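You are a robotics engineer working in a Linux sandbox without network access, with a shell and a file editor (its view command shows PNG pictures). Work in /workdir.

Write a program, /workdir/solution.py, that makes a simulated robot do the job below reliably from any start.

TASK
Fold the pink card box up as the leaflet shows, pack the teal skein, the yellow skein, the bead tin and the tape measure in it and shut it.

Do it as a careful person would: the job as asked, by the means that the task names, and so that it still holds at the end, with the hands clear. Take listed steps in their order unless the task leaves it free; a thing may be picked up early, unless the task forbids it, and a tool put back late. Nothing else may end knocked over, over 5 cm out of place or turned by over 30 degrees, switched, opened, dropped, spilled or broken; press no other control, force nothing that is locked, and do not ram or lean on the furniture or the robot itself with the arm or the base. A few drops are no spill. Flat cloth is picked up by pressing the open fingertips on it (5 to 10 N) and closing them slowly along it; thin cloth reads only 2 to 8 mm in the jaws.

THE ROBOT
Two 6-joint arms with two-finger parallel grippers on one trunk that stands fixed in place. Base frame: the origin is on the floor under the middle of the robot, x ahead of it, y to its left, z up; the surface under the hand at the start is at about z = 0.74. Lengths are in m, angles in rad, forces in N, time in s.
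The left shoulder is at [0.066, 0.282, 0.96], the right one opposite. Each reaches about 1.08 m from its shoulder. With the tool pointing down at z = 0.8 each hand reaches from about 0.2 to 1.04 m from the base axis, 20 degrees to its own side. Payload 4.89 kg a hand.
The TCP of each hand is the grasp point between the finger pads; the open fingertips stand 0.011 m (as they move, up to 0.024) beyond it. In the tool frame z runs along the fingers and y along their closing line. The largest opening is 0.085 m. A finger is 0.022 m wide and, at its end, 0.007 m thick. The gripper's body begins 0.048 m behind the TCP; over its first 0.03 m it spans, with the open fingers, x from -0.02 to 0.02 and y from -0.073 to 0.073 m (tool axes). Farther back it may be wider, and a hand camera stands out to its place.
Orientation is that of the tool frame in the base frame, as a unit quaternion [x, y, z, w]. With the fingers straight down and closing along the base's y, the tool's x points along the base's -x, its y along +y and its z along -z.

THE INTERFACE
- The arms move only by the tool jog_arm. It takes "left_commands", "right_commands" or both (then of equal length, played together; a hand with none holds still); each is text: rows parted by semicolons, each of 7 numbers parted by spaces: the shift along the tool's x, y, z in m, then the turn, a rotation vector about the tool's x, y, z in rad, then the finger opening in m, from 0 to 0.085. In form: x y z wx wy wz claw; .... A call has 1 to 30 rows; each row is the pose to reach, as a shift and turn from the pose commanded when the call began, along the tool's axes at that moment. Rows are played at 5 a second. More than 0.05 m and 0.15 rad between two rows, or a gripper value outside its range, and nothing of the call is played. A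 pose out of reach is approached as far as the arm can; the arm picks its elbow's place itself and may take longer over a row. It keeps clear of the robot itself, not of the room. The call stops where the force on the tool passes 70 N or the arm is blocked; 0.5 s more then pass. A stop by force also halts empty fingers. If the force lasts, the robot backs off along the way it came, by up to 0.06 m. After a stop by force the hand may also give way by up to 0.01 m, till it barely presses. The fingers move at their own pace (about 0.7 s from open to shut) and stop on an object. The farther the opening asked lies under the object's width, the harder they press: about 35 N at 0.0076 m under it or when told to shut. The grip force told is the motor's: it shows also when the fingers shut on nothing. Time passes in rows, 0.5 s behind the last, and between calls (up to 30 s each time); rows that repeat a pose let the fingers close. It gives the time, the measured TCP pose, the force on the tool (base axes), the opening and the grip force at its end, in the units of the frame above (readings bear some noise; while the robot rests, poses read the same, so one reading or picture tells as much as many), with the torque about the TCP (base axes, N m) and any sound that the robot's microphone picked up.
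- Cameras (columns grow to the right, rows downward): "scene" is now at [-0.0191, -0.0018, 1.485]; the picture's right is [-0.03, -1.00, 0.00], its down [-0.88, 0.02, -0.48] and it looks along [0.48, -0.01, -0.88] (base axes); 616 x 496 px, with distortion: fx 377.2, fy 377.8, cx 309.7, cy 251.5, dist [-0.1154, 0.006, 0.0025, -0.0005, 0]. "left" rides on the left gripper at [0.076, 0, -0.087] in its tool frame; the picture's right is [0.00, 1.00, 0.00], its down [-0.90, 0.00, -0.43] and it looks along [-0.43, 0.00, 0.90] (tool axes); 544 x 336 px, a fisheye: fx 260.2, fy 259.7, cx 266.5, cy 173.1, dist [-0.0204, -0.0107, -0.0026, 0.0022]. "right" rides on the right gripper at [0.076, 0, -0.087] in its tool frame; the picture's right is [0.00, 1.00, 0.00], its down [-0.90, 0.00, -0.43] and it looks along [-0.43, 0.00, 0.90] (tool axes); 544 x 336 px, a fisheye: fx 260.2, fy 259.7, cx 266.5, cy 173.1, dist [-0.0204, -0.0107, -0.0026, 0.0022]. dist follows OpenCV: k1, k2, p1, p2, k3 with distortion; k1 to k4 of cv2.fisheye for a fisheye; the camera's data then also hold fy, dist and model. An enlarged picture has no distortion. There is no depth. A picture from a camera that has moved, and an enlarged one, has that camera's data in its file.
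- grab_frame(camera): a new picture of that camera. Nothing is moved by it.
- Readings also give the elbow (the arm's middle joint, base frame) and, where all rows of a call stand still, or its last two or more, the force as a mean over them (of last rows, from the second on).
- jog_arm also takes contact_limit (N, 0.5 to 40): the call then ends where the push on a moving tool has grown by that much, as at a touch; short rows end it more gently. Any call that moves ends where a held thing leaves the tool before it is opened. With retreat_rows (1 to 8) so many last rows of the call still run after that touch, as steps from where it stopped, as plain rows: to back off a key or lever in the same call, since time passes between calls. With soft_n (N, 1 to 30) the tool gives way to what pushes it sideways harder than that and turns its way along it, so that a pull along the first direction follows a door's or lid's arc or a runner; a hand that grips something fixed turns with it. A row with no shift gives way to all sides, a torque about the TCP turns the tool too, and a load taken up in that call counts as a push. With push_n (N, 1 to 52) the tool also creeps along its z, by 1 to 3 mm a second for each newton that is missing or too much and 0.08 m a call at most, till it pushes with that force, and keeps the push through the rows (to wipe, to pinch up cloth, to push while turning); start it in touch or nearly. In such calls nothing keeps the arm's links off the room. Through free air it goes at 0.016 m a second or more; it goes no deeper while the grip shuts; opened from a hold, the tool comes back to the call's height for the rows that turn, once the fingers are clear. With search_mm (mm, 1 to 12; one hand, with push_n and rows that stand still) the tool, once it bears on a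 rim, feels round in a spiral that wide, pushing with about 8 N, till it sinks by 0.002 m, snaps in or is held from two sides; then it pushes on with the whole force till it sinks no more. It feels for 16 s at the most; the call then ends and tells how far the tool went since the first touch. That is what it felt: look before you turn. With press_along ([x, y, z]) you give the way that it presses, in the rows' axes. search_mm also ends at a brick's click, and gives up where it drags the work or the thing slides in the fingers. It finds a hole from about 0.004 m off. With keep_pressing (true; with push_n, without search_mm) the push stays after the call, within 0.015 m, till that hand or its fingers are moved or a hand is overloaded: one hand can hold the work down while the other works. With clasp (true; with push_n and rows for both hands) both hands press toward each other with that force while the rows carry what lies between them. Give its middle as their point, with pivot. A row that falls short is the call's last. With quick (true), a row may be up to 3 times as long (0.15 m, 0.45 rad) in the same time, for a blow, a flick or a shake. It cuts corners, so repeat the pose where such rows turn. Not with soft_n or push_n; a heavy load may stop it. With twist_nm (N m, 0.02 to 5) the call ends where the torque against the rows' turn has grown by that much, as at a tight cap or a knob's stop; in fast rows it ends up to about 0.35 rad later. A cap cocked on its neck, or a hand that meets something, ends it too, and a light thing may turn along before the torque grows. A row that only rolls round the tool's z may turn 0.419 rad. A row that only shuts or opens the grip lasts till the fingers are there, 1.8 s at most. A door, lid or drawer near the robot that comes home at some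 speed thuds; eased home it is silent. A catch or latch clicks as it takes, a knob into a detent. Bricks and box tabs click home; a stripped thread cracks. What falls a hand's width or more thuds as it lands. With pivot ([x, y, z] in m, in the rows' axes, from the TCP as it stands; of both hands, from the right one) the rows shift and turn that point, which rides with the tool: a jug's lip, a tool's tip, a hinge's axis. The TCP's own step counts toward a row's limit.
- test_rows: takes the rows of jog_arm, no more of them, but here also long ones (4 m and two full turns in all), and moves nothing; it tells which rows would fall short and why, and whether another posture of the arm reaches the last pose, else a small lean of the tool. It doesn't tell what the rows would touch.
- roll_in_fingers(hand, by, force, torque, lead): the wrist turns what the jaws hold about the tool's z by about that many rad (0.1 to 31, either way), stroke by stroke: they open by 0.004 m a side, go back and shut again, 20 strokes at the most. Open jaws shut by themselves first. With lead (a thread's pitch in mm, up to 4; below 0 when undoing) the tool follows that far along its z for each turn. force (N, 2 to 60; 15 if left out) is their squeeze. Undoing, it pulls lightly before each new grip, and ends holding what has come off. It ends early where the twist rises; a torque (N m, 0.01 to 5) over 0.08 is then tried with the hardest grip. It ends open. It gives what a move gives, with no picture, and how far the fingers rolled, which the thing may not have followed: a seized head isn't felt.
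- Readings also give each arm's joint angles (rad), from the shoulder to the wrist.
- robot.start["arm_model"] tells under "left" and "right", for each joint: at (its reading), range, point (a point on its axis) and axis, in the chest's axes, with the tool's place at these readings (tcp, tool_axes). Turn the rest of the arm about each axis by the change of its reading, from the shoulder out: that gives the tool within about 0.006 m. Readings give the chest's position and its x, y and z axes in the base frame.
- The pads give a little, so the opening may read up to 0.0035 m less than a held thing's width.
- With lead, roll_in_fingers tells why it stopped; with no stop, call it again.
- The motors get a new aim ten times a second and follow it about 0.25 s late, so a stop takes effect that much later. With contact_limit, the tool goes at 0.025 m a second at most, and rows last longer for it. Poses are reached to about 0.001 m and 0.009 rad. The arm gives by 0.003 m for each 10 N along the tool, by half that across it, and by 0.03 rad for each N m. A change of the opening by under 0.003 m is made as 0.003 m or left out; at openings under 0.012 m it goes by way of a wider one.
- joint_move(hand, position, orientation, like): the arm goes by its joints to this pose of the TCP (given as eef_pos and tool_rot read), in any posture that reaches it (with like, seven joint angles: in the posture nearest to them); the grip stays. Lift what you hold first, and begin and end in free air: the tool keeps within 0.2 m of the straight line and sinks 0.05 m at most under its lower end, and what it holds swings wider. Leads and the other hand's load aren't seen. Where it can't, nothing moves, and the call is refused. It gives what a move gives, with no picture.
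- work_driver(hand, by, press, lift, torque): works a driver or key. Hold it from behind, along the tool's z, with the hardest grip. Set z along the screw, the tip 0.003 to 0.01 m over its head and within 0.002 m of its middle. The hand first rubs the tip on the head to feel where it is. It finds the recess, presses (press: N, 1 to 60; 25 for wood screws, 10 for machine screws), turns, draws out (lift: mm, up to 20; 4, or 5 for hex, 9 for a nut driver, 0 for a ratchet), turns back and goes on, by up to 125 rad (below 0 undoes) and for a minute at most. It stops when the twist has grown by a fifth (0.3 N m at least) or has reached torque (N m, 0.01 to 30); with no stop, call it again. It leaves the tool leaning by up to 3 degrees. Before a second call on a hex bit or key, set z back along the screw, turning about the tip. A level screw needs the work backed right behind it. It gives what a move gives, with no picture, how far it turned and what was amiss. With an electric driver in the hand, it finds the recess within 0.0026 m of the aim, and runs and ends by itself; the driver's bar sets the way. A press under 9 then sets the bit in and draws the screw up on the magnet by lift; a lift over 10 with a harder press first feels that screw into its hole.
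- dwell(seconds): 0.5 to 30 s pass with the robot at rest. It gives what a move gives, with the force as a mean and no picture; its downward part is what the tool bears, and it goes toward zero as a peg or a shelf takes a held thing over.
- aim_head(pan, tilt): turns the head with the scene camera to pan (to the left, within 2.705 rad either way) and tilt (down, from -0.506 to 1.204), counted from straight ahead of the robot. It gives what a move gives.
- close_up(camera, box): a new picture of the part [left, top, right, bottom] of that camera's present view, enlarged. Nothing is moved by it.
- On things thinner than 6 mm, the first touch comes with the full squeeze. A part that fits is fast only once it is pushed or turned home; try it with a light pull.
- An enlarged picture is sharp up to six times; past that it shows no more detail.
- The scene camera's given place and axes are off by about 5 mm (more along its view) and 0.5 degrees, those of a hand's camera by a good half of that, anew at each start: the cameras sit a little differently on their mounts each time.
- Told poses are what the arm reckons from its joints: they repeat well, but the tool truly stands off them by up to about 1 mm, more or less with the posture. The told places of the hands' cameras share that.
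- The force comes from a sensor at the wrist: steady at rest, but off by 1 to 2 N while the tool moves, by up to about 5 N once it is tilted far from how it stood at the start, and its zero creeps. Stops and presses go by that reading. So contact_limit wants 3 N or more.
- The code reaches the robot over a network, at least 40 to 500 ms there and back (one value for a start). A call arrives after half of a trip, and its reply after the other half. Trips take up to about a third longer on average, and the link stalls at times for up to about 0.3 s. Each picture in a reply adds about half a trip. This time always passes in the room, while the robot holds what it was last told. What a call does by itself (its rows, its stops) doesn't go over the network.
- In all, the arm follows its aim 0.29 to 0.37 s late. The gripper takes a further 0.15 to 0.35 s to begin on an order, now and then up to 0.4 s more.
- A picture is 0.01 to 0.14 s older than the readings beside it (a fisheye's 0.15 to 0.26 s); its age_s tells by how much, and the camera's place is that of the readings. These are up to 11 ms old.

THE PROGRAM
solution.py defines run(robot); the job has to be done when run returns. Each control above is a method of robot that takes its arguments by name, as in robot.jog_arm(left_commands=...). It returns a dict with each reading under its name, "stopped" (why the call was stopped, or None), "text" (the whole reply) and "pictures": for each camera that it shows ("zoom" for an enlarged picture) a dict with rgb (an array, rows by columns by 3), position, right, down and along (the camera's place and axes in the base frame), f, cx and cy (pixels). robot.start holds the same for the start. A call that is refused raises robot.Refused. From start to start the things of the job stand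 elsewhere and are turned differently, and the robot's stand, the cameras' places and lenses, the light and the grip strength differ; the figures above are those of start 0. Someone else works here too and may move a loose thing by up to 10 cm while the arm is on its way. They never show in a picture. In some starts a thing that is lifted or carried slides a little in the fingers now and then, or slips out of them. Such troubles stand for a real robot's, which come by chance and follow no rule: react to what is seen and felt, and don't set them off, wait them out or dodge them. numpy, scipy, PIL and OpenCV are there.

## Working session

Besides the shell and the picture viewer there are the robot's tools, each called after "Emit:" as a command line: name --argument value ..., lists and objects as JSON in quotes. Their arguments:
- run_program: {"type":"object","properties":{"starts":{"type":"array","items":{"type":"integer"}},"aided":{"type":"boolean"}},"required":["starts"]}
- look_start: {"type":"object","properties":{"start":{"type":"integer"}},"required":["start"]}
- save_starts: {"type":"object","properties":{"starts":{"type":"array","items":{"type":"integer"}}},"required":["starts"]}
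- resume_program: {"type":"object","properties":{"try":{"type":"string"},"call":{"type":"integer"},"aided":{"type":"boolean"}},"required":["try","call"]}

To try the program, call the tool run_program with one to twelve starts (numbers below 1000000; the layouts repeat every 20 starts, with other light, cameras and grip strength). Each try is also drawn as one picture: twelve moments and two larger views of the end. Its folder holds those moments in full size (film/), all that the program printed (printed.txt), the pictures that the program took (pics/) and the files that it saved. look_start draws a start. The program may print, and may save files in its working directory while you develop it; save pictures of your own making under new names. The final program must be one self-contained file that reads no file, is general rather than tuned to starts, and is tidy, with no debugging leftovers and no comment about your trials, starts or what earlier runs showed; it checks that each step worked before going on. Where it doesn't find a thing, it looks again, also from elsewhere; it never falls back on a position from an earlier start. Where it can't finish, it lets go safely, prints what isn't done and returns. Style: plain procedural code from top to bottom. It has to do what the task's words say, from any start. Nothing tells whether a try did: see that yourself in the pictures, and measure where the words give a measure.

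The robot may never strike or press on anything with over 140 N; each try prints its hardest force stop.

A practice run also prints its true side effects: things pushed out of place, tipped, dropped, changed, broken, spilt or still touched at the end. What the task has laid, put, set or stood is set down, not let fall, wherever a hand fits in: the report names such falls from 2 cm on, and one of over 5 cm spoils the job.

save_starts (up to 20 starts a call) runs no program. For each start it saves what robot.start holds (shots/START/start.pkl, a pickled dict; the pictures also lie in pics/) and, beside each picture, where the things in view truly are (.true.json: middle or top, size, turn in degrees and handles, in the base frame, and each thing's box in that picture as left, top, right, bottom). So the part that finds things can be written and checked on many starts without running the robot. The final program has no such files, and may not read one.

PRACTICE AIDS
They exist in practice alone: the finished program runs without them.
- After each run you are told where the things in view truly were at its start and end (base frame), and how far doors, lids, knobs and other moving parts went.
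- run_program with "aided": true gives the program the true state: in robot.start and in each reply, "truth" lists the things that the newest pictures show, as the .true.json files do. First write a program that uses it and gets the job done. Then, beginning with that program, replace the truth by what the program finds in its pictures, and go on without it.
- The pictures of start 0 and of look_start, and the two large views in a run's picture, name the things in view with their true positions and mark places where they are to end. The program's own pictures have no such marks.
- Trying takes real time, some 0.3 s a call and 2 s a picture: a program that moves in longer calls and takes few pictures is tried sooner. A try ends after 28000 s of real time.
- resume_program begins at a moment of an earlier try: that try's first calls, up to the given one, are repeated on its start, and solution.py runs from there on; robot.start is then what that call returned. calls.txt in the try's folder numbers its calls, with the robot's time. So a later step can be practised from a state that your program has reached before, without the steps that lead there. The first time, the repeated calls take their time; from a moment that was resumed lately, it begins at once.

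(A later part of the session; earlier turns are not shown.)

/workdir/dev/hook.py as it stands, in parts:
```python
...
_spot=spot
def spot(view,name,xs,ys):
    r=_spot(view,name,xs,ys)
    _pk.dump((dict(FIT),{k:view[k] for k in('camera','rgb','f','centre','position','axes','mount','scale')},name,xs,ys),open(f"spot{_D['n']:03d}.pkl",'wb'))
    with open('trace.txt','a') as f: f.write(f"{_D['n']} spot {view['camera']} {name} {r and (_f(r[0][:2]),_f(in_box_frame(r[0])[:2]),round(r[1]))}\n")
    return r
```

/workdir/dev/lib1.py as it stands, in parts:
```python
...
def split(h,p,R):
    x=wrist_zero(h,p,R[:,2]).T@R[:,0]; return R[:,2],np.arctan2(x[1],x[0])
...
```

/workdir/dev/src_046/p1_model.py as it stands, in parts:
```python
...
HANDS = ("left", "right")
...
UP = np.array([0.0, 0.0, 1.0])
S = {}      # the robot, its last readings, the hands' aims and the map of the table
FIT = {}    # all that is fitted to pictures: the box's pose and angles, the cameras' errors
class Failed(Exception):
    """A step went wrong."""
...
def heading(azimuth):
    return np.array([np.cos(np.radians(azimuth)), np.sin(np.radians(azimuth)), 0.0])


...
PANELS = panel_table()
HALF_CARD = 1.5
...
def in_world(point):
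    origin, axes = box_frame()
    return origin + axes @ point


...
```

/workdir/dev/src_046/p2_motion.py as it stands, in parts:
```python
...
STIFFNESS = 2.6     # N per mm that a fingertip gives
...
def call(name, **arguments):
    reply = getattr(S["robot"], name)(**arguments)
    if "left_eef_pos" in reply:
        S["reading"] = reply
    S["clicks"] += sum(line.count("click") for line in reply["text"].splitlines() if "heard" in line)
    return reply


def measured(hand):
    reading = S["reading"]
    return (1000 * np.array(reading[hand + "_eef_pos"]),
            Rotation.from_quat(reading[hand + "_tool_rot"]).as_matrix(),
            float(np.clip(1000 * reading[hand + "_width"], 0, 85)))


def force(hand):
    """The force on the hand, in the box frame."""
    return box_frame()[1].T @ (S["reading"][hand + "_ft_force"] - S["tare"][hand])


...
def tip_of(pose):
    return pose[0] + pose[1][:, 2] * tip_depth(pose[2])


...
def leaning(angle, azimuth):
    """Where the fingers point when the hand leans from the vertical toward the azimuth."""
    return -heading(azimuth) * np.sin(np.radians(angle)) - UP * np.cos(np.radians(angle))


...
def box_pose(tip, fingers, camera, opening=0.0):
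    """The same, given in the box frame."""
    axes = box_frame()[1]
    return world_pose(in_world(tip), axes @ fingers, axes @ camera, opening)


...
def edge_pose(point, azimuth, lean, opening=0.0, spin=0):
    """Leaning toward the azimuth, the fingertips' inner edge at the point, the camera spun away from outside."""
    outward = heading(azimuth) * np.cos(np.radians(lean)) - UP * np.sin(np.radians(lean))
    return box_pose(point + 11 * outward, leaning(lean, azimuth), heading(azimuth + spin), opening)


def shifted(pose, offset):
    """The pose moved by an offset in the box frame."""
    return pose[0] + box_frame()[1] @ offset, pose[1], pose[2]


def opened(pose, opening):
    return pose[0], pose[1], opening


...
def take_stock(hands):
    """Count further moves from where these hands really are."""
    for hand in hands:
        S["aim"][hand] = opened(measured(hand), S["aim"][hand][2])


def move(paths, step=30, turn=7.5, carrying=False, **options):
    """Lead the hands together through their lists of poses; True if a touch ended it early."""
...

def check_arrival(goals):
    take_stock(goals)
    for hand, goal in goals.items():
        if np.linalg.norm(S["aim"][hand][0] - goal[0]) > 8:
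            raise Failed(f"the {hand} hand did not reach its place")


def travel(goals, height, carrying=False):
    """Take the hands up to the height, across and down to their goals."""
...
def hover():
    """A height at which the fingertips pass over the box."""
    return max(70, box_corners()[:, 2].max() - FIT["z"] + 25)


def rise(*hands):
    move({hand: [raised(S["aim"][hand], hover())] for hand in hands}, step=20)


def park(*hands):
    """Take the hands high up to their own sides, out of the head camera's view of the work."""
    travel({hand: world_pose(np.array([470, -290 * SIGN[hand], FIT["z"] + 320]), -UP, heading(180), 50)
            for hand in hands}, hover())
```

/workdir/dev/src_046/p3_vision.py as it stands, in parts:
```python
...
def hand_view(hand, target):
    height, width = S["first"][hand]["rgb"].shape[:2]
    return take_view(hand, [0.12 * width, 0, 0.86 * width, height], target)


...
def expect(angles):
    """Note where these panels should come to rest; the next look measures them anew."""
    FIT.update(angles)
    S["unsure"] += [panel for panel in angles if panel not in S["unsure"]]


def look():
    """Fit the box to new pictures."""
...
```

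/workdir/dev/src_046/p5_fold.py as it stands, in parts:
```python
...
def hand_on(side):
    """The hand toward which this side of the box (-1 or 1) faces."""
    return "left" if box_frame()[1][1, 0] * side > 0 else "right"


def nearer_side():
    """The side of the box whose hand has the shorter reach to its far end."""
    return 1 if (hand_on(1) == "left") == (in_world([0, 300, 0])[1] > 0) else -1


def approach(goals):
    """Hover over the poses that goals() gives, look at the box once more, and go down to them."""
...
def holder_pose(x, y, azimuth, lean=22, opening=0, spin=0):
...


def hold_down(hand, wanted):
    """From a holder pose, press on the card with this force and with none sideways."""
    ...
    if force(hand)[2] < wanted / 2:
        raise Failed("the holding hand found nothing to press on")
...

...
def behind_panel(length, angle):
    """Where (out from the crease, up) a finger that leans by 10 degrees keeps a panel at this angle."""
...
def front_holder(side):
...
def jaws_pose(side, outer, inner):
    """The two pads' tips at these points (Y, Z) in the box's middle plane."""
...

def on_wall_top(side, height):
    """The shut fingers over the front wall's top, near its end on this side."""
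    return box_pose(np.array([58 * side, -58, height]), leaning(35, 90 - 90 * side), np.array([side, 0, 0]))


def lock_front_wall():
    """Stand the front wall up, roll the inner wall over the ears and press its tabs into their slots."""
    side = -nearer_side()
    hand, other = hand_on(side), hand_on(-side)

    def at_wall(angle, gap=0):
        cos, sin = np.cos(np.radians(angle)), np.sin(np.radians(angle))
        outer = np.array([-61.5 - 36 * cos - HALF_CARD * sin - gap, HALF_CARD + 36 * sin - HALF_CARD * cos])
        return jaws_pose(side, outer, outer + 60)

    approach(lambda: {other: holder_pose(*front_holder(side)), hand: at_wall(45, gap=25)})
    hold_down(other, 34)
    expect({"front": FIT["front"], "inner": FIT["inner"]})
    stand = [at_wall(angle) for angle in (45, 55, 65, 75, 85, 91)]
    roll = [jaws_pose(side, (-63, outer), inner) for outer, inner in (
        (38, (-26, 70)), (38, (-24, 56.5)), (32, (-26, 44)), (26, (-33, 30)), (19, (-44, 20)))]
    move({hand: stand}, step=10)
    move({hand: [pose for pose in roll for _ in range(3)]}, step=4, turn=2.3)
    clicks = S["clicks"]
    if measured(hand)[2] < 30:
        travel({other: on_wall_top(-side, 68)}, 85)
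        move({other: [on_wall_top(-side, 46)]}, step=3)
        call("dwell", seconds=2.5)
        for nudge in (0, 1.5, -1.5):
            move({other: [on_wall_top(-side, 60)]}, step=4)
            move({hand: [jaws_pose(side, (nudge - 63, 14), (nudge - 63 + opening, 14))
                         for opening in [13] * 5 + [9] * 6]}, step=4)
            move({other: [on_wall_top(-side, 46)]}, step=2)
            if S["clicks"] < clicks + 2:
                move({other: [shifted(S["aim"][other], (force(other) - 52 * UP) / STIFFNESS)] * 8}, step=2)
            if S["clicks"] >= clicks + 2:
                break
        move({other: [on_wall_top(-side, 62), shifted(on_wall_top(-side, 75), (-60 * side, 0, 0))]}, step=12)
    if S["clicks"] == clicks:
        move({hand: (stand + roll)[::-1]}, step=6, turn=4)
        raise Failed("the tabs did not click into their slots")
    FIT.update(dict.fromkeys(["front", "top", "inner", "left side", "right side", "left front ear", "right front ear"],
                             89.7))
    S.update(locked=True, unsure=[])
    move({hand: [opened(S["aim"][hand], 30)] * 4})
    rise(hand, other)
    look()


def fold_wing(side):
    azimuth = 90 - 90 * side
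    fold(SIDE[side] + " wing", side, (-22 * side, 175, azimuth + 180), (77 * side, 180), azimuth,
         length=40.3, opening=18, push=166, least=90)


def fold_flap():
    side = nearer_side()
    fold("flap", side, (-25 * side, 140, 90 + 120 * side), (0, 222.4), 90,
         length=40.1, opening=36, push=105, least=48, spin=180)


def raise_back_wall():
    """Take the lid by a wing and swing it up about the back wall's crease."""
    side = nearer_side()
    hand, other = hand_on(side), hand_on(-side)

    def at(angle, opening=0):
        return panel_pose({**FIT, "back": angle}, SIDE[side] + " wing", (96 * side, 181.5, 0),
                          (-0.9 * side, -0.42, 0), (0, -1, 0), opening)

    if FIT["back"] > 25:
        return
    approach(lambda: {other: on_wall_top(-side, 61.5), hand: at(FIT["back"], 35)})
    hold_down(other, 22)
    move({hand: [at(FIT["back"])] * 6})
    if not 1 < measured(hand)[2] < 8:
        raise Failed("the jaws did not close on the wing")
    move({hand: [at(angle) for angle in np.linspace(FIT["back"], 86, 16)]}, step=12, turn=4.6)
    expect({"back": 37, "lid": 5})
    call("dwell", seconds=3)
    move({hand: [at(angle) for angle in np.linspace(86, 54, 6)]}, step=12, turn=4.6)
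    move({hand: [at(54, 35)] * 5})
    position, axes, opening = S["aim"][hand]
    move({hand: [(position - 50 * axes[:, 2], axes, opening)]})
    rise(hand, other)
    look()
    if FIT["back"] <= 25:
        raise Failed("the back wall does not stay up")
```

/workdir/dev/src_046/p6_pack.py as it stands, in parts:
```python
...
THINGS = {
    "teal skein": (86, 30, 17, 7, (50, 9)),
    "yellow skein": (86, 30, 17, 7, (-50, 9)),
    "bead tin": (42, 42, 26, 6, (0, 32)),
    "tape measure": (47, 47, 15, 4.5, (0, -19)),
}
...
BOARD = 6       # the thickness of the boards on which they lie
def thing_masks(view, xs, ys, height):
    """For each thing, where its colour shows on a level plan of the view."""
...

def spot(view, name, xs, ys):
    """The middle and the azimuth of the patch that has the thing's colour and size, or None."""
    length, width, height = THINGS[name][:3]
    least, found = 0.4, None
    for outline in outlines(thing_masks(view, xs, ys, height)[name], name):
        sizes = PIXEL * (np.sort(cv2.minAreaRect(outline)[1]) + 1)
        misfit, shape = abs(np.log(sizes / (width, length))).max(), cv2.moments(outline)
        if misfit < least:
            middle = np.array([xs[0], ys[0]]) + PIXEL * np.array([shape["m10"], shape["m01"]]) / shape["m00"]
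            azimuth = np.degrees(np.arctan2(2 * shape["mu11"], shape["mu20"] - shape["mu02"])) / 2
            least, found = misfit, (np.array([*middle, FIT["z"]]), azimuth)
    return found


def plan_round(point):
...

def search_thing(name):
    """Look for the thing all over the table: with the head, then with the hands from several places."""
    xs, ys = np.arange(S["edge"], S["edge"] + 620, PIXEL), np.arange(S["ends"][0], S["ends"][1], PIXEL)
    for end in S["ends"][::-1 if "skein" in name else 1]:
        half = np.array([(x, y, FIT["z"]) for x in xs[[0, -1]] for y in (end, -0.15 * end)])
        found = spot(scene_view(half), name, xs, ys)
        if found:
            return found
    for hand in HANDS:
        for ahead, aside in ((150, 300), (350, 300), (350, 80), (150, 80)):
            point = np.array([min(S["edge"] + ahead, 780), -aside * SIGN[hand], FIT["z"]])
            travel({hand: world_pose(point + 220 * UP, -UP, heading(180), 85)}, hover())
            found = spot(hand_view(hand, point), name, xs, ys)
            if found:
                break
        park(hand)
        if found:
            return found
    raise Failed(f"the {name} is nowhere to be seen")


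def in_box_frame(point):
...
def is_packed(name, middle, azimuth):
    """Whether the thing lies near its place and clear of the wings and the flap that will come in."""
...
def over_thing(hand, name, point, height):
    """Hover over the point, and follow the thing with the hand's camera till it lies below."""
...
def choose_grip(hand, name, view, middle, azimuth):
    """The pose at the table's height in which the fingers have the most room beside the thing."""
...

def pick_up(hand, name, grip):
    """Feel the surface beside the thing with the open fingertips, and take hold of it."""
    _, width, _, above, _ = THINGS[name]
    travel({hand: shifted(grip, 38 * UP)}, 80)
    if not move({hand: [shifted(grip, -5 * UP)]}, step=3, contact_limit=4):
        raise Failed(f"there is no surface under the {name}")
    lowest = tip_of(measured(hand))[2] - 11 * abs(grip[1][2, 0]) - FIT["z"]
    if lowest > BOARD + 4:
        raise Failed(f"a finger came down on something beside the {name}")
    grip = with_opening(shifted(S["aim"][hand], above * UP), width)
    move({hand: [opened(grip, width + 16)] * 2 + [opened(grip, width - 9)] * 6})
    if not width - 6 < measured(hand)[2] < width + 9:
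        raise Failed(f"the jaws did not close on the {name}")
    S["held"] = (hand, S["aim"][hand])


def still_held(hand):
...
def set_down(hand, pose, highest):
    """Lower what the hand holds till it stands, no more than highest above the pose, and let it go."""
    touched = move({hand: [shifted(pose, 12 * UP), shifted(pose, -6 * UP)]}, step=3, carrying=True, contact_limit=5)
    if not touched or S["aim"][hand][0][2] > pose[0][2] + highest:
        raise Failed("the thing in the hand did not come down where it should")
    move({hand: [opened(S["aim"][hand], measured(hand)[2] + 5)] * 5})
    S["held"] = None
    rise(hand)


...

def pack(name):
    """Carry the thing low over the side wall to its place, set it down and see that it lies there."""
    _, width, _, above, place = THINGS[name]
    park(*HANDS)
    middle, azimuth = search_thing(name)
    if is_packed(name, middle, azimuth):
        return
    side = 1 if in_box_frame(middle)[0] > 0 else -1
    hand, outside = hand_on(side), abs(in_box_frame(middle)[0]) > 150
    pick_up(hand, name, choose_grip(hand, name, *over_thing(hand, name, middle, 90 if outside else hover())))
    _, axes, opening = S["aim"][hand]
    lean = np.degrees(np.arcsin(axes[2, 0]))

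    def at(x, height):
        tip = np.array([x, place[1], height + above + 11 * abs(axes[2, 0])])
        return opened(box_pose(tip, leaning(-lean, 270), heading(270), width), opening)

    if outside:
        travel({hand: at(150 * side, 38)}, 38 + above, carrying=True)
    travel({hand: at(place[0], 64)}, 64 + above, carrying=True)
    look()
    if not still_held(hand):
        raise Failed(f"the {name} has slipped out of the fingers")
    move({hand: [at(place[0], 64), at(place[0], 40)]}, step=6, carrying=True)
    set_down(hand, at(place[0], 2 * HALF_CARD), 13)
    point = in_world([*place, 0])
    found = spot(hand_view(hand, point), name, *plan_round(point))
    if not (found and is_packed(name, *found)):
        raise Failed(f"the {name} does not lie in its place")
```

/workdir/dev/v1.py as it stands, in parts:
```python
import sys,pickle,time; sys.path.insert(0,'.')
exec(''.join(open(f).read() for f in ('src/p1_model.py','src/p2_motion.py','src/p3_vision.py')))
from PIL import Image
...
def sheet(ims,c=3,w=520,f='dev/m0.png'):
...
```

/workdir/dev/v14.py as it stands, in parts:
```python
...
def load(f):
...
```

View /workdir/runs/046_start58/film.png

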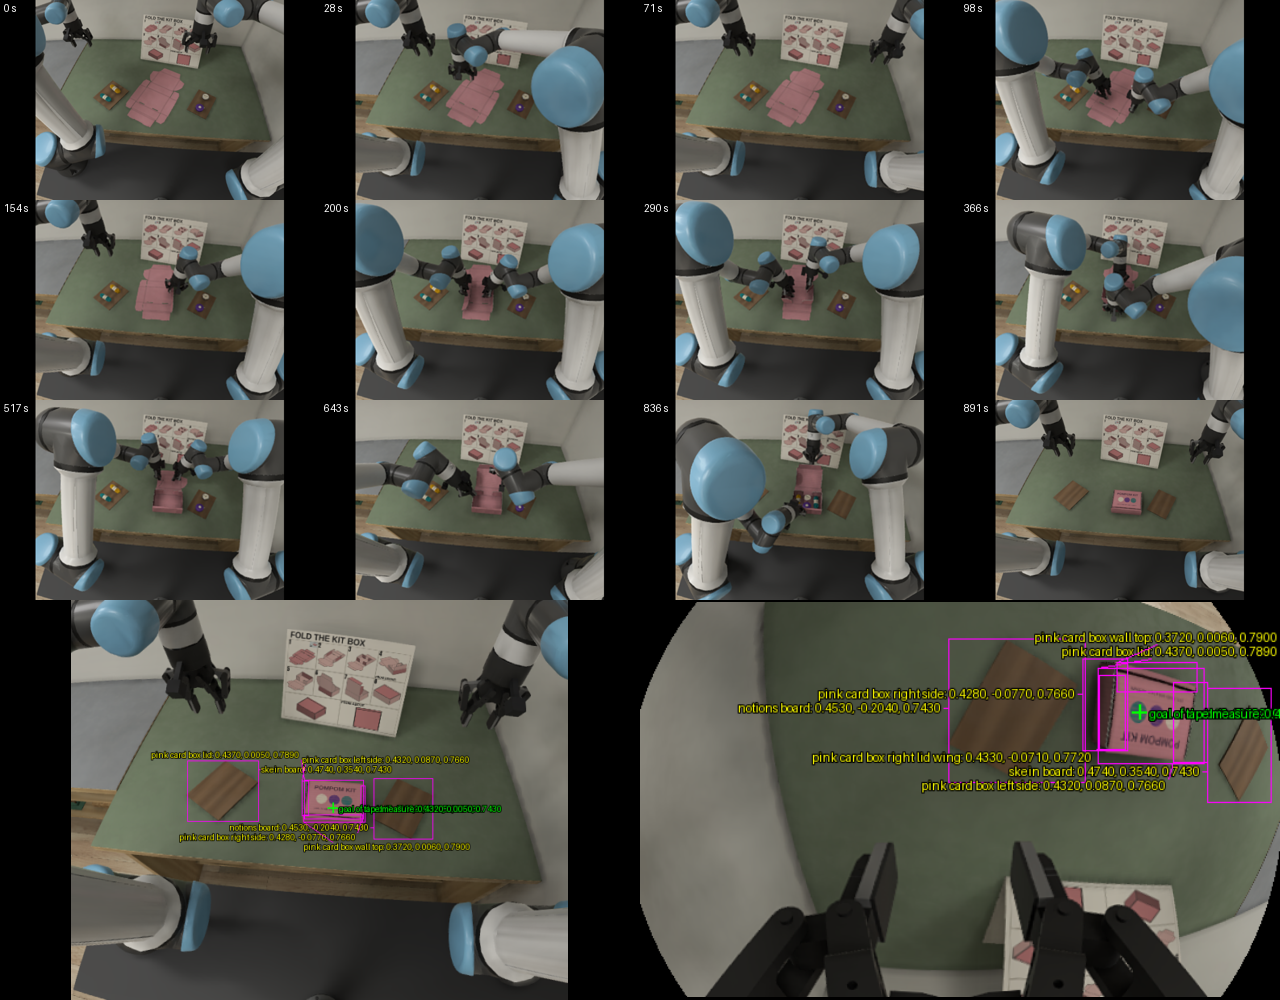

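```bash
cd /workdir && echo 51; dev/tr 046_start51 163 176 190; echo 47; grep -E "spot.*bead|pick_up" runs/046_start47/trace.txt | sed -n '9,20p' | cut -c1-150; for d in runs/046*; do echo -n "${d:14}: "; grep -E "^[0-9]+ look" $d/trace.txt | awk '$1<160' | python3 -c "
import sys,re
o=[]
for l in sys.stdin:
    s=' '.join(re.findall(r'(?:ls|rs) (\d+)',l))
    if not o or o[-1]!=s: o.append(s)
print('|'.join(o[1:4]+o[-2:]),end=' ')"; grep lock_front $d/trace.txt | python3 -c "
import sys,re
print(' F', [max(round(float(z)) for z in re.findall(r'F\(\S+ \S+ (\S+)\) w(?:[1-9]\d*)',l) or [0]) for l in sys.stdin][:4])"; done
```

```text
51
163 lock_front_wall l(-0 -53 19) F(-0 -0 0) w21|r(12 25 83) F(-0 0 0) w0 g51 row 1 (left hand): the held thing left the tool; the comman 
164 lock_front_wall l(-0 -53 19) F(-0 -0 0) w20|r(58 -58 67) F(1 0 -1) w0 g71  
165 lock_front_wall l(0 -53 20) F(-0 0 0) w20|r(58 -55 59) F(1 -1 3) w0 g79 row 8 (left hand): the held thing left the tool; the comman 
166 lock_front_wall l(-0 -54 19) F(-0 -0 0) w20|r(58 -55 57) F(0 -0 33) w0 g78  
167 lock_front_wall l(0 -53 19) F(-0 -0 1) w20|r(58 -54 58) F(1 -1 4) w0 g78 stopped (right hand): the force on the tool passed its limit at 70 N ( 
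168 lock_front_wall l(0 -53 19) F(-0 -0 2) w20|r(58 -55 70) F(1 -0 -1) w0 g69  
169 lock_front_wall l(-0 -58 13) F(-0 0 2) w9|r(58 -54 70) F(1 -0 -1) w0 g65  
170 lock_front_wall l(-0 -58 13) F(0 1 2) w9|r(58 -54 59) F(0 -1 9) w0 g74  
171 lock_front_wall l(-0 -59 11) F(1 2 0) w10|r(59 -52 55) F(-0 -0 39) w0 g77  ['heard: click, click']
172 lock_front_wall l(-0 -58 13) F(-0 -0 0) w10|r(118 -54 85) F(0 0 -1) w0 g105  
173 lock_front_wall l(-0 -58 13) F(-0 -0 0) w30|r(118 -54 85) F(0 -0 -1) w0 g105  
174 rise l(-0 -58 75) F(-0 -0 0) w30|r(118 -54 86) F(0 0 -1) w0 g130  
47
301 pick_up:1116 l(-290.1 -18.8 320.5) F(0.8 0.6 -1.4) w50 | r(298.8 58.3 38.5) F(0.1 1.0 1.7) w58 g562  
302 pick_up:1117 l(-290.1 -18.9 320.5) F(0.7 0.5 -1.3) w50 | r(298.7 59.3 25.7) F(-0.5 1.9 1.6) w58 g564 stopped in row 6 (right hand): the force on t
310 spot scene bead tin ('(561.9 -279.6)', '(281.0 81.8)', 87)
312 spot right bead tin ('(560.9 -279.5)', '(280.9 80.8)', 90)
313 pick_up:1116 l(-286.8 -20.6 320.0) F(0.4 0.8 -1.5) w49 | r(281.3 81.1 38.0) F(-0.3 1.2 1.1) w58 g541  
314 pick_up:1117 l(-286.8 -20.6 320.1) F(0.6 0.8 -1.6) w49 | r(280.9 80.5 6.1) F(-0.4 1.6 1.2) w58 g550 stopped in row 13 (right hand): the force on t
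315 pick_up:1123 l(-286.8 -20.6 320.1) F(0.7 0.8 -1.3) w49 | r(280.9 80.5 12.4) F(-0.3 1.4 0.8) w42 g548  
326 spot right bead tin ('(517.3 3.0)', '(-0.6 32.5)', -88)
331 pick_up:1116 l(-286.9 -19.0 319.9) F(0.5 0.9 -1.2) w49 | r(257.1 132.7 37.7) F(-0.1 1.2 1.7) w63 g531  
332 pick_up:1117 l(-286.9 -19.0 319.9) F(0.5 1.2 -1.3) w49 | r(257.4 133.2 6.0) F(-0.2 0.6 2.2) w63 g539 stopped in row 13 (right hand): the force on 
333 pick_up:1123 l(-286.9 -19.0 319.9) F(0.7 1.0 -1.2) w49 | r(257.1 132.6 10.6) F(0.1 1.5 1.1) w47 g538  
44: 82|80|78|75 76|76 75  F [0, 1, 21, 15]
47: 80|79|78|76 75|75 75  F [1, 3, 24, 13]
49: 81|80|79|76 76|75 75  F [-1, 2, 15, 8]
51: 81|78|77|75 74|76 75  F [0, 1, 26, 5]
52: 81|80|81|77 76|76 75  F [1, 2, 15, 2]
54: 80|79|79 79|76 77|76 75  F [0, 15, 19, 4]
56: 82|80|78|76 76|75 76  F [-1, 19, 19, 9]
57: 79|78|78 81|76 76|75 75  F [-2, 18, 21, 3]
58: 79|80|79|77 74|78 75  F [-1, 1, 26, 8]
59: 79|78|79|77 76|76 75  F [1, 12, 14, 0]
```

```bash
cd /workdir && python3 - <<'E'
import re
def sub(f,a,b):
    s=open(f).read(); assert s.count(a)==1,(f,a,s.count(a)); open(f,'w').write(s.replace(a,b))
sub('src/p2_motion.py','''def check_arrival(goals):''','''def wait(seconds):
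    stopped = call("dwell", seconds=seconds)["stopped"]
    if stopped:
        take_stock(HANDS)
        raise Failed(stopped)


def check_arrival(goals):''')
for f in ('src/p5_fold.py','src/p7_shut.py'):
    s=open(f).read(); open(f,'w').write(re.sub(r'call\("dwell", seconds=([\w.]+)\)',r'wait(\1)',s))
f='src/p5_fold.py'
sub(f,'''             step=20)
    rise(hand, other)
''','''             step=20)
    # Folding the ears bends the side wall out a little; the inner wall would jam on their raised tips.
    upright = [behind_panel(48.5, angle) for angle in (50, 70, 80, 91, 91, 91, 91, 91, 85, 80, 75, 60)]
    move({hand: [edge_pose(np.array([(81.5 + out) * side, 0, height]), 90 - 90 * side, 10) for out, height in upright]},
         step=10)
    rise(hand, other)
''')
s=open(f).read(); i=s.index('def on_wall_top'); j=s.index('    FIT.update(dict.fromkeys(["front", "top"')
s=s[:i]+'''def on_wall_top(side, height):
    """The shut fingers so high over the front wall's top, across it and near its end on this side."""
    return box_pose(np.array([69 * side, -57, 53 + height]), leaning(32, 90 - 90 * side), heading(270))


def lock_front_wall():
    """Stand the front wall up, roll the inner wall over the ears and press its tabs into their slots."""
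    side = -nearer_side()
    hand, other, clicks = hand_on(side), hand_on(-side), S["clicks"]

    def at_wall(angle, gap=0):
        cos, sin = np.cos(np.radians(angle)), np.sin(np.radians(angle))
        outer = np.array([-61.5 - 36 * cos - HALF_CARD * sin - gap, HALF_CARD + 36 * sin - HALF_CARD * cos])
        return jaws_pose(side, outer, outer + 60)

    approach(lambda: {other: holder_pose(*front_holder(side)), hand: at_wall(45, gap=25)})
    hold_down(other, 34)
    expect({"front": FIT["front"], "inner": FIT["inner"]})
    stand = [at_wall(angle) for angle in (45, 55, 65, 75, 85, 91)]
    roll = [jaws_pose(side, (-63, outer), inner) for outer, inner in (
        (38, (-26, 70)), (38, (-24, 56.5)), (32, (-26, 44)), (26, (-33, 30)), (19, (-44, 20)))]
    move({hand: stand}, step=10)
    jammed = move({hand: [pose for pose in roll for _ in range(3)]}, step=4, turn=2.3, contact_limit=38)
    if not jammed and measured(hand)[2] < 30:
        aside = shifted(on_wall_top(-side, 25), (-60 * side, 0, 0))
        travel({other: shifted(holder_pose(*front_holder(side)), (-130 * side, 0, 75))}, 85)
        travel({other: aside}, 75)
        move({other: [on_wall_top(-side, 12)]}, step=15)
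        move({other: [on_wall_top(-side, -11)]}, step=3)
        wait(2.5)
        for nudge in (0, 1.5, -1.5):
            move({other: [on_wall_top(-side, 3)]}, step=4)
            move({hand: [jaws_pose(side, (nudge - 63, 14), (nudge - 63 + opening, 14))
                         for opening in [13] * 5 + [9] * 6]}, step=4)
            move({other: [on_wall_top(-side, -11)]}, step=2)
            move({other: [shifted(S["aim"][other], (force(other) - 48 * UP) / STIFFNESS)]}, step=2)
            wait(4)
            if S["clicks"] >= clicks + 2:
                break
        move({other: [on_wall_top(-side, 5), aside]}, step=12)
    if S["clicks"] == clicks:
        move({hand: roll[:1] + stand[::-1]}, step=6, turn=4)
        raise Failed("the tabs did not click into their slots")
'''+s[j:]
open(f,'w').write(s)
sub(f,'on_wall_top(-side, 61.5)','on_wall_top(-side, 5)')
E
dev/mk from=046_start59:3 to=8
```

```text
resume runs/046_start59 call 75
```

Emit:
resume_program --try "046_start59" --call 75 --aided true

```text
start 59: the program ran to its end; ended at 429 s after 109 calls; force stops 0; side effects: none; picture: runs/047_start59/film.png
truly, at the start (base frame, m): pink card box middle [0.423, 0.029, 0.741], turned -75.0 degrees; skein middle [0.389, 0.285, 0.757], turned 96.0 degrees; pink card box inside top [0.425, 0.03, 0.743], turned -75.0 degrees; skein middle [0.309, 0.284, 0.757], turned 87.0 degrees; bead tin middle [0.415, -0.236, 0.756], turned 25.0 degrees; tape measure middle [0.441, -0.315, 0.754], turned 47.0 degrees; notions board middle [0.427, -0.277, 0.743], turned 17.0 degrees; pink card box right side middle [0.451, -0.073, 0.741], turned to -0.0 degrees (shut 90.0, open 0.0); pink card box left lid wing middle [0.562, 0.164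, 0.741], turned to 0.0 degrees (shut 90.0, open 0.0); pink card box right back ear middle [0.533, -0.05, 0.741], turned to 0.0 degrees (shut 90.0, open 0.0); pink card box left back ear middle [0.478, 0.153, 0.741], turned to 0.0 degrees (shut 90.0, open 0.0); pink card box right front ear middle [0.366, -0.095, 0.741], turned to -0.0 degrees (shut 90.0, open 0.0); pink card box right lid wing middle [0.611, -0.018, 0.741], turned to 0.0 degrees (shut 90.0, open 0.0); skein board middle [0.349, 0.284, 0.743], turned 91.0 degrees; pink card box lid middle [0.584, 0.072, 0.741], turned to -0.0 degrees (shut 90.0, open 0.0); pink card box lid flap middle [0.657, 0.092, 0.741], turned to 0.0 degrees (shut 90.0, open 0.0)
truly, at the end (base frame, m): pink card box middle [0.422, 0.009, 0.742], turned -90.0 degrees; skein middle [0.389, 0.285, 0.757], turned 96.0 degrees; pink card box inside top [0.424, 0.009, 0.743], turned -90.0 degrees; skein middle [0.309, 0.284, 0.757], turned 87.0 degrees; bead tin middle [0.415, -0.236, 0.756], turned 25.0 degrees; tape measure middle [0.441, -0.315, 0.754], turned 47.0 degrees; notions board middle [0.427, -0.277, 0.743], turned 17.0 degrees; skein board middle [0.349, 0.284, 0.743], turned 91.0 degrees; pink card box left side middle [0.422, 0.091, 0.766], turned to 89.2 degrees (shut 90.0, open 0.0); pink card box right side middle [0.422, -0.073, 0.766], turned to 89.2 degrees (shut 90.0, open 0.0); pink card box left back ear middle [0.485, 0.064, 0.766], turned to 79.9 degrees (shut 90.0, open 0.0); pink card box right back ear middle [0.485, -0.046, 0.766], turned to 80.6 degrees (shut 90.0, open 0.0); pink card box left front ear middle [0.364, 0.062, 0.766], turned to 89.6 degrees (shut 90.0, open 0.0); pink card box left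 lid wing middle [0.591, 0.104, 0.742], turned to 0.0 degrees (shut 90.0, open 0.0); pink card box right front ear middle [0.364, -0.044, 0.766], turned to 89.6 degrees (shut 90.0, open 0.0); pink card box right lid wing middle [0.591, -0.085, 0.742], turned to 0.0 degrees (shut 90.0, open 0.0)
truly, parts that move: pink card box right side turns from 90 (shut) to 0 (open) degrees: -0 at the start, -0 to 136.3 on the way, 89.2 at the end; pink card box left lid wing turns from 90 (shut) to 0 (open) degrees: 0 at the start, 0 to 0 on the way, 0 at the end; pink card box right back ear turns from 90 (shut) to 0 (open) degrees: 0 at the start, -3.8 to 140.8 on the way, 80.6 at the end; pink card box left back ear turns from 90 (shut) to 0 (open) degrees: 0 at the start, -4.1 to 139.2 on the way, 79.9 at the end; pink card box right front ear turns from 90 (shut) to 0 (open) degrees: -0 at the start, -3.8 to 139.1 on the way, 89.6 at the end; pink card box right lid wing turns from 90 (shut) to 0 (open) degrees: 0 at the start, 0 to 0 on the way, 0 at the end; pink card box lid turns from 90 (shut) to 0 (open) degrees: -0 at the start, -0 to -0 on the way, 0 at the end; pink card box lid flap turns from 90 (shut) to 0 (open) degrees: 0 at the start, 0 to 0 on the way, 0 at the end
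[3]75 [4]96 [5]117 [6]135 [7]153     174 ['heard: click, click']
```

```bash
cd /workdir && grep -E "^[0-9]+ look" runs/047_start59/trace.txt | sed -E 's/look.*err\([^)]*\)//; s/ [lr][fb]e [0-9/]+//g' | cut -c1-100; dev/tr 047_start59 161 180 130
```

```text
79  ls 80/81 rs 79/79
96  ls 81/81 rs 79/79
100  ls 81/81 rs 78/79
117  ls 81/81 rs 80/81
121  ls 81/81 rs 79/81
135  inner 83/81 ls 82/81 rs 79/81
139  inner 84/81 ls 81/81 rs 80/81
153  front 50/50 inner 83/82 ls 78/78 rs 79/78
157  front 50/50 inner 83/82 ls 77/78 rs 77/78
182  front 90/89 top 90/87 inner 90/92 ls 90/89 rs 90/89
161 lock_front_wall l(-0 32 7) F(1 -0 32) w0|r(-0 -32 67) F(0 -3 -0) w85 g97  
162 lock_front_wall l(-0 32 7) F(1 0 31) w0|r(-0 -47 34) F(3 -0 19) w31 g80  
163 lock_front_wall l(-0 32 7) F(0 -0 32) w0|r(-0 -50 28) F(2 4 17) w26 g78  
164 lock_front_wall l(-2 29 84) F(-0 0 -0) w0|r(-0 -53 22) F(-1 -1 5) w20 g55  
165 lock_front_wall l(-130 34 87) F(-0 0 -0) w0|r(-0 -53 20) F(-1 -1 0) w21 g142  
166 lock_front_wall l(-129 -12 81) F(-0 0 -0) w0|r(-0 -53 20) F(-1 -1 0) w21 g120  
167 lock_front_wall l(-129 -57 78) F(-2 0 -0) w0|r(-0 -53 20) F(-1 -1 0) w20 g107  
168 lock_front_wall l(-68 -57 64) F(-2 -0 -0) w0|r(-0 -53 20) F(-1 -1 0) w20 g45  
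169 lock_front_wall l(-69 -55 54) F(-3 -1 5) w0|r(-0 -53 19) F(-2 -0 -1) w19 g45 row 8 (right hand): the held thing left the tool;
170 lock_front_wall l(-68 -55 52) F(-4 -2 34) w0|r(-0 -54 19) F(-1 -0 -1) w19 g45  
171 wait l(-68 -55 52) F(-3 -2 34) w0|r(-0 -54 19) F(-1 -0 -2) w19 g45  
172 lock_front_wall l(-68 -56 54) F(-1 1 2) w0|r(-0 -53 19) F(-1 0 -1) w19 g43  
173 lock_front_wall l(-68 -56 54) F(-2 1 2) w0|r(-0 -58 13) F(-1 -1 -2) w10 g44  
174 lock_front_wall l(-69 -55 52) F(-3 -1 33) w0|r(-0 -58 13) F(-1 1 -1) w10 g45  ['heard: click, click']
175 lock_front_wall l(-69 -54 51) F(-1 -2 47) w0|r(-0 -58 13) F(-1 1 -1) w10 g46  
176 wait l(-68 -55 51) F(-0 -2 47) w0|r(-0 -59 13) F(-2 0 -1) w10 g46  
177 lock_front_wall l(-128 -57 75) F(-2 -0 -1) w0|r(-0 -58 14) F(-1 -0 -2) w10 g107  
178 lock_front_wall l(-128 -57 75) F(-2 -0 -0) w0|r(-0 -58 14) F(-1 -0 -2) w30 g107  
179 rise l(-128 -57 75) F(-2 0 -0) w0|r(-0 -57 75) F(-1 -0 -2) w30 g106  
```

```bash
cd /workdir; dev/tr 046_start57 310 318 140; for d in runs/04[36]*; do echo -n "${d:14}: "; python3 - $d <<'E'
import sys,re
L=open(sys.argv[1]+'/trace.txt').read().splitlines(); o=[]
for i,l in enumerate(L):
    if 'set_down' in l and 'stopped' in l:
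        z=min(float(m) for m in re.findall(r'[lr]\(\S+ \S+ (\S+)\)',l)); 
        s=next(x for x in L[i:] if ' spot ' in x); p=re.findall(r"'\((\S+) (\S+)\)'",s)
        o.append(f"z{z:.0f}[{float(p[1][0]):.0f},{float(p[1][1]):.0f}]" if p else f'z{z:.0f} none')
print(' '.join(o))
E
done
```

```text
310 spot left yellow skein ('(406 53)', '(-53 7)', 1)
311 park -|- g490  
312 spot scene bead tin ('(472 -343)', '(344 69)', 79)
313 over_thing -|r(342 69 89) F(-0 -0 -0) w85 g593  
314 spot right bead tin ('(449 -324)', '(325 47)', 83)
315 over_thing -|r(342 68 172) F(-0 0 -0) w85 g566  
316 over_thing -|r(324 46 90) F(-0 -0 -0) w85 g573  
317 spot right bead tin ('(449 -324)', '(324 47)', -89)
318 pick_up -|r(324 47 37) F(-0 -0 -0) w58 g582  
21: z11[49,8] z10[-52,8] z12[0,32] z8[1,-18]
22: z10[51,8] z10[-54,7] z9[-1,32] z8[1,-20]
23: z10[51,7] z10[-54,7] z8[-1,31] z7[-1,-19]
25: z11[52,7] z11[-53,8] z9[-0,31] z8[1,-18]
26: z10[52,9] z10[-53,8] z9[-1,30] z7[1,-18]
30: z11[53,8] z10[-52,7] z8[-0,31] z7[0,-19]
33: z11[52,7] z11[-53,7] z9[0,32] z8[0,-18]
36: 
44: z11[52,6] z11[-52,6] z11[-0,32] z7[-1,-20]
47: z10[52,7] z10[-52,7] z9[-1,32] z8[-0,-19]
49: z11[51,8] z10[-52,6] z8[-1,31] z7[0,-20]
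51: z11[51,10] z11[-54,9] z9[0,32] z7[1,-19]
52: z10[53,8] z10[-53,8] z10[-0,32] z8[0,-18]
54: z10[52,8] z10[-53,9] z9[-0,32] z7[0,-19]
56: z10[53,8] z10[-52,7] z9[0,30] z7[0,-19]
57: z10[50,8] z11[-53,7] z9[0,30] z7[-0,-19]
58: z11[52,8] z11[-53,8] z9[1,32] z8[0,-20]
59: z10[51,8] z10[-52,6] z9[0,32] z7[1,-20]
```

```bash
cd /workdir && cat > dev/v16.py <<'E'
exec(open('dev/v2.py').read().rsplit('if __name__',1)[0])
import re
ims=[]
for d in sorted(glob.glob('runs/04[36]*')):
    L=open(d+'/trace.txt').read().splitlines(); out=[]
    for i,l in enumerate(L):
        if ' look(' in l and i and ' pack:' in L[i-1]:
            n=int(l.split()[0]); fit,V,T=pickle.load(open(f'{d}/look{n:03d}.pkl','rb')); FIT.update(fit)
            name=next(re.search(r'spot \w+ (\w+ \w+)',x).group(1) for x in L[i:] if ' spot ' in x)
            tips=[np.array(list(map(float,m))) for m in re.findall(r'[lr]\((\S+) (\S+) (\S+)\)',L[i-1])]; tip=min(tips,key=lambda t:t[2])
            p=in_world(tip); FIT['z']+=64-6; r=spot(V[1],name,*plan_round(p)); 
            out.append('NONE' if not r else '%.0f,%.0f'%tuple((in_box_frame(r[0])-tip)[:2]))
            if d.endswith('44'): ims.append(V[1]['rgb'])
    print(d[14:],out)
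sheet(ims,4,380)
E
python3 dev/v16.py
```

```text
21 ['0,2', '-4,2', 'NONE', '-1,-0']
22 ['-1,4', '-5,2', 'NONE', '-1,0']
23 ['1,0', '-4,0', 'NONE', '-1,-0']
25 ['-0,1', '-5,1', 'NONE', '0,2']
26 ['1,1', '-4,-0', 'NONE', '-1,1']
30 ['1,1', '-3,-0', 'NONE', '0,1']
33 ['-0,0', '-3,0', 'NONE', '-0,1']
36 []
44 ['-0,2', '-5,-0', 'NONE', '-1,2']
47 ['1,1', '-5,1', 'NONE', '-1,-1']
49 ['1,2', '-4,0', 'NONE', '-0,-0']
51 ['1,2', '-3,1', 'NONE', '0,0']
52 ['1,2', '-5,2', 'NONE', '-1,0']
54 ['1,1', '-5,-0', 'NONE', '-1,-1']
56 ['-0,2', '-4,1', 'NONE', '0,-0']
57 ['-0,1', '-3,0', 'NONE', '-0,1']
58 ['1,2', '-4,1', 'NONE', '-0,0']
59 ['0,2', '-5,-1', 'NONE', '-0,0']
```

View /workdir/dev/m0.png

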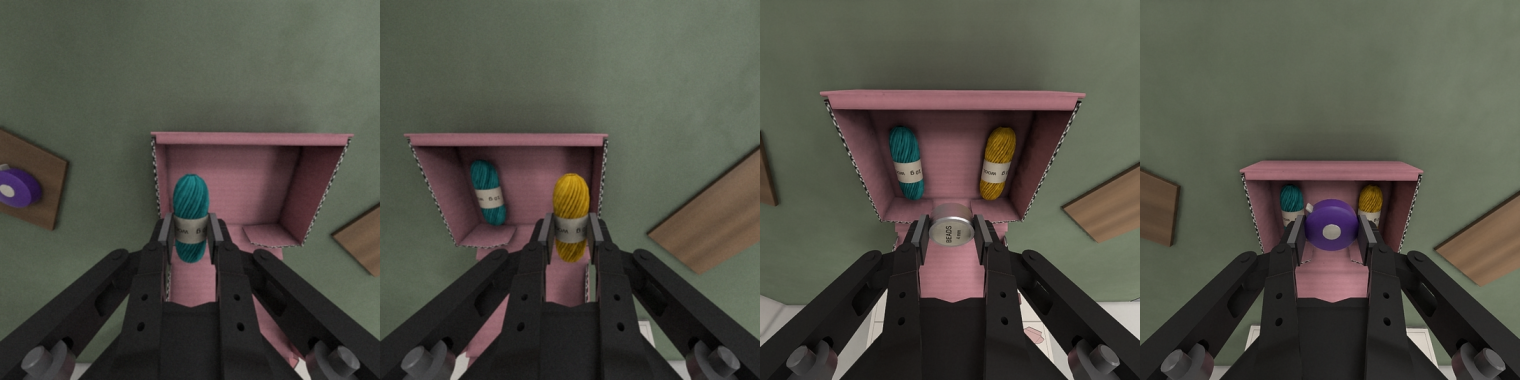

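```bash
cd /workdir && python3 - <<'E'
def sub(f,a,b):
    s=open(f).read(); assert s.count(a)==1,(f,a,s.count(a)); open(f,'w').write(s.replace(a,b))
f='src/p6_pack.py'
sub(f,'''def spot(view, name, xs, ys):
    """The middle and the azimuth of the patch that has the thing's colour and size, or None."""''','''def spot(view, name, xs, ys, lifted=0):
    """The middle and the azimuth of the patch that has the thing's colour and size, or None."""''')
sub(f,'thing_masks(view, xs, ys, height)[name], name)','thing_masks(view, xs, ys, height + lifted)[name], name)')
sub(f,'''def search_thing(name):''','''def spot_near(hand, name, point, lifted=0):
    return spot(hand_view(hand, point), name, *plan_round(point), lifted)


def search_thing(name):''')
s=open(f).read(); i=s.index('def pick_up'); j=s.index('    if not move({hand: [shifted(grip, -5')
s=s[:i]+'''def reach_for(hand, name, middle, clear):
    """Bring the open jaws just over the thing, anew if it is moved meanwhile; gives the grip."""
    for _ in range(3):
        view, middle, azimuth = over_thing(hand, name, middle, 90 if clear else hover())
        grip = choose_grip(hand, name, view, middle, azimuth)
        travel({hand: shifted(grip, (38 if clear else 62) * UP)}, 80)
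        found = spot_near(hand, name, middle)
        if not found or np.linalg.norm(found[0] - middle) < 8:
            break
        middle = found[0]
    return grip


def pick_up(hand, name, grip):
    """Feel the surface beside the thing with the open fingertips, and take hold of it."""
    _, width, _, above, _ = THINGS[name]
'''+s[j:]
i=s.index('def pack(name)')
s=s[:i]+'''def pack(name):
    """Carry the thing low over the side wall to its place, set it down and see that it lies there."""
    _, width, _, above, (x, y) = THINGS[name]
    park(*HANDS)
    middle, azimuth = search_thing(name)
    if is_packed(name, middle, azimuth):
        return
    side = 1 if in_box_frame(middle)[0] > 0 else -1
    hand, clear = hand_on(side), abs(in_box_frame(middle)[0]) > 150
    pick_up(hand, name, reach_for(hand, name, middle, clear))
    _, axes, opening = S["aim"][hand]
    lean = np.degrees(np.arcsin(axes[2, 0]))

    def holding_at(*point):
        tip = point + UP * (above + 11 * abs(axes[2, 0]))
        return opened(box_pose(tip, leaning(-lean, 270), heading(270), width), opening)

    if clear:
        travel({hand: holding_at(150 * side, y, 38)}, 38 + above, carrying=True)
    travel({hand: holding_at(x, y, 64)}, 64 + above, carrying=True)
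    look()
    tip = tip_of(measured(hand))
    found = spot_near(hand, name, tip, lifted=64 - BOARD)
    slid = (in_box_frame(found[0]) - in_box_frame(tip))[1] if found else 0
    move({hand: [holding_at(x, y - slid, 64)] * 2}, step=6, carrying=True)
    if not still_held(hand):
        raise Failed(f"the {name} has slipped out of the fingers")
    set_down(hand, holding_at(x, y - slid, 2 * HALF_CARD), 13)
    found = spot_near(hand, name, in_world([x, y, 0]))
    if not (found and is_packed(name, *found)):
        raise Failed(f"the {name} does not lie in its place")
'''
open(f,'w').write(s)
sub(f,'[shifted(pose, 12 * UP), shifted(pose, -6 * UP)]','[shifted(pose, -6 * UP)]')
f='src/p5_fold.py'
sub(f,'''def lock_front_wall():
    """Stand the front wall up, roll the inner wall over the ears and press its tabs into their slots."""
    side = -nearer_side()
    hand, other, clicks''','''def roll_inner_wall(side):
    """Stand the front wall up, roll the inner wall over the ears and press its tabs into their slots."""
    hand, other, clicks''')
s=open(f).read(); i=s.index('    FIT.update(dict.fromkeys(["front", "top"'); j=s.index('def fold_wing')
s=s[:i]+'''    move({hand: [opened(S["aim"][hand], 30)] * 4})
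    rise(hand, other)


def lock_front_wall():
    """Once the tabs have clicked the tray is square, whatever happens afterwards."""
    clicks = S["clicks"]
    try:
        if not S["locked"]:
            roll_inner_wall(-nearer_side())
    finally:
        if S["clicks"] > clicks:
            FIT.update({panel: 89.7 for panel in PANELS if panel.endswith(("front", "top", "inner", "side", "front ear"))})
            S.update(locked=True, unsure=[])
    look()


'''+s[j:]
open(f,'w').write(s)
sub('dev/hook.py','''def spot(view,name,xs,ys):
    r=_spot(view,name,xs,ys)''','''def spot(view,name,xs,ys,lifted=0):
    r=_spot(view,name,xs,ys,lifted)''')
E
cat > dev/sab.py <<'E'
# sabotage: drop each thing once at a chosen spot, and let the lid spring open once
_travel=travel; _SAB=dict(globals().get('_SABS',{'teal skein':(62,0,64),'yellow skein':(-100,0,60),'bead tin':(48,25,64),'tape measure':(12,-25,64)})); _cur={}
_pack=pack
def pack(name): _cur['name']=name; return _pack(name)
JOB=[(w,p,pack if s is _pack else s,a) for w,p,s,a in JOB]
def travel(goals,height,carrying=False):
    if carrying and height>66 and height<71.5 and _cur.get('name') in _SAB:
        p=_SAB.pop(_cur['name']); h,g=next(iter(goals.items())); t=in_box_frame(tip_of(g))
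        _travel({h:shifted(g,np.array([p[0]-t[0],p[1]-t[1],0]))},height,carrying); a=S['aim'][h]
        move({h:[opened(a,a[2]+16)]*5}); move({h:[a]*5}); print('DROP',_cur['name'])
    return _travel(goals,height,carrying)
_on_flap=on_flap
def on_flap(side,swing,flap,gap=0):
    if swing==142 and not _cur.get('lid'): _cur['lid']=1; raise Failed('sabotage')
    return _on_flap(side,swing,flap,gap)
E
dev/mk from=046_start58:11 sab
```

```text
resume runs/046_start58 call 242
```

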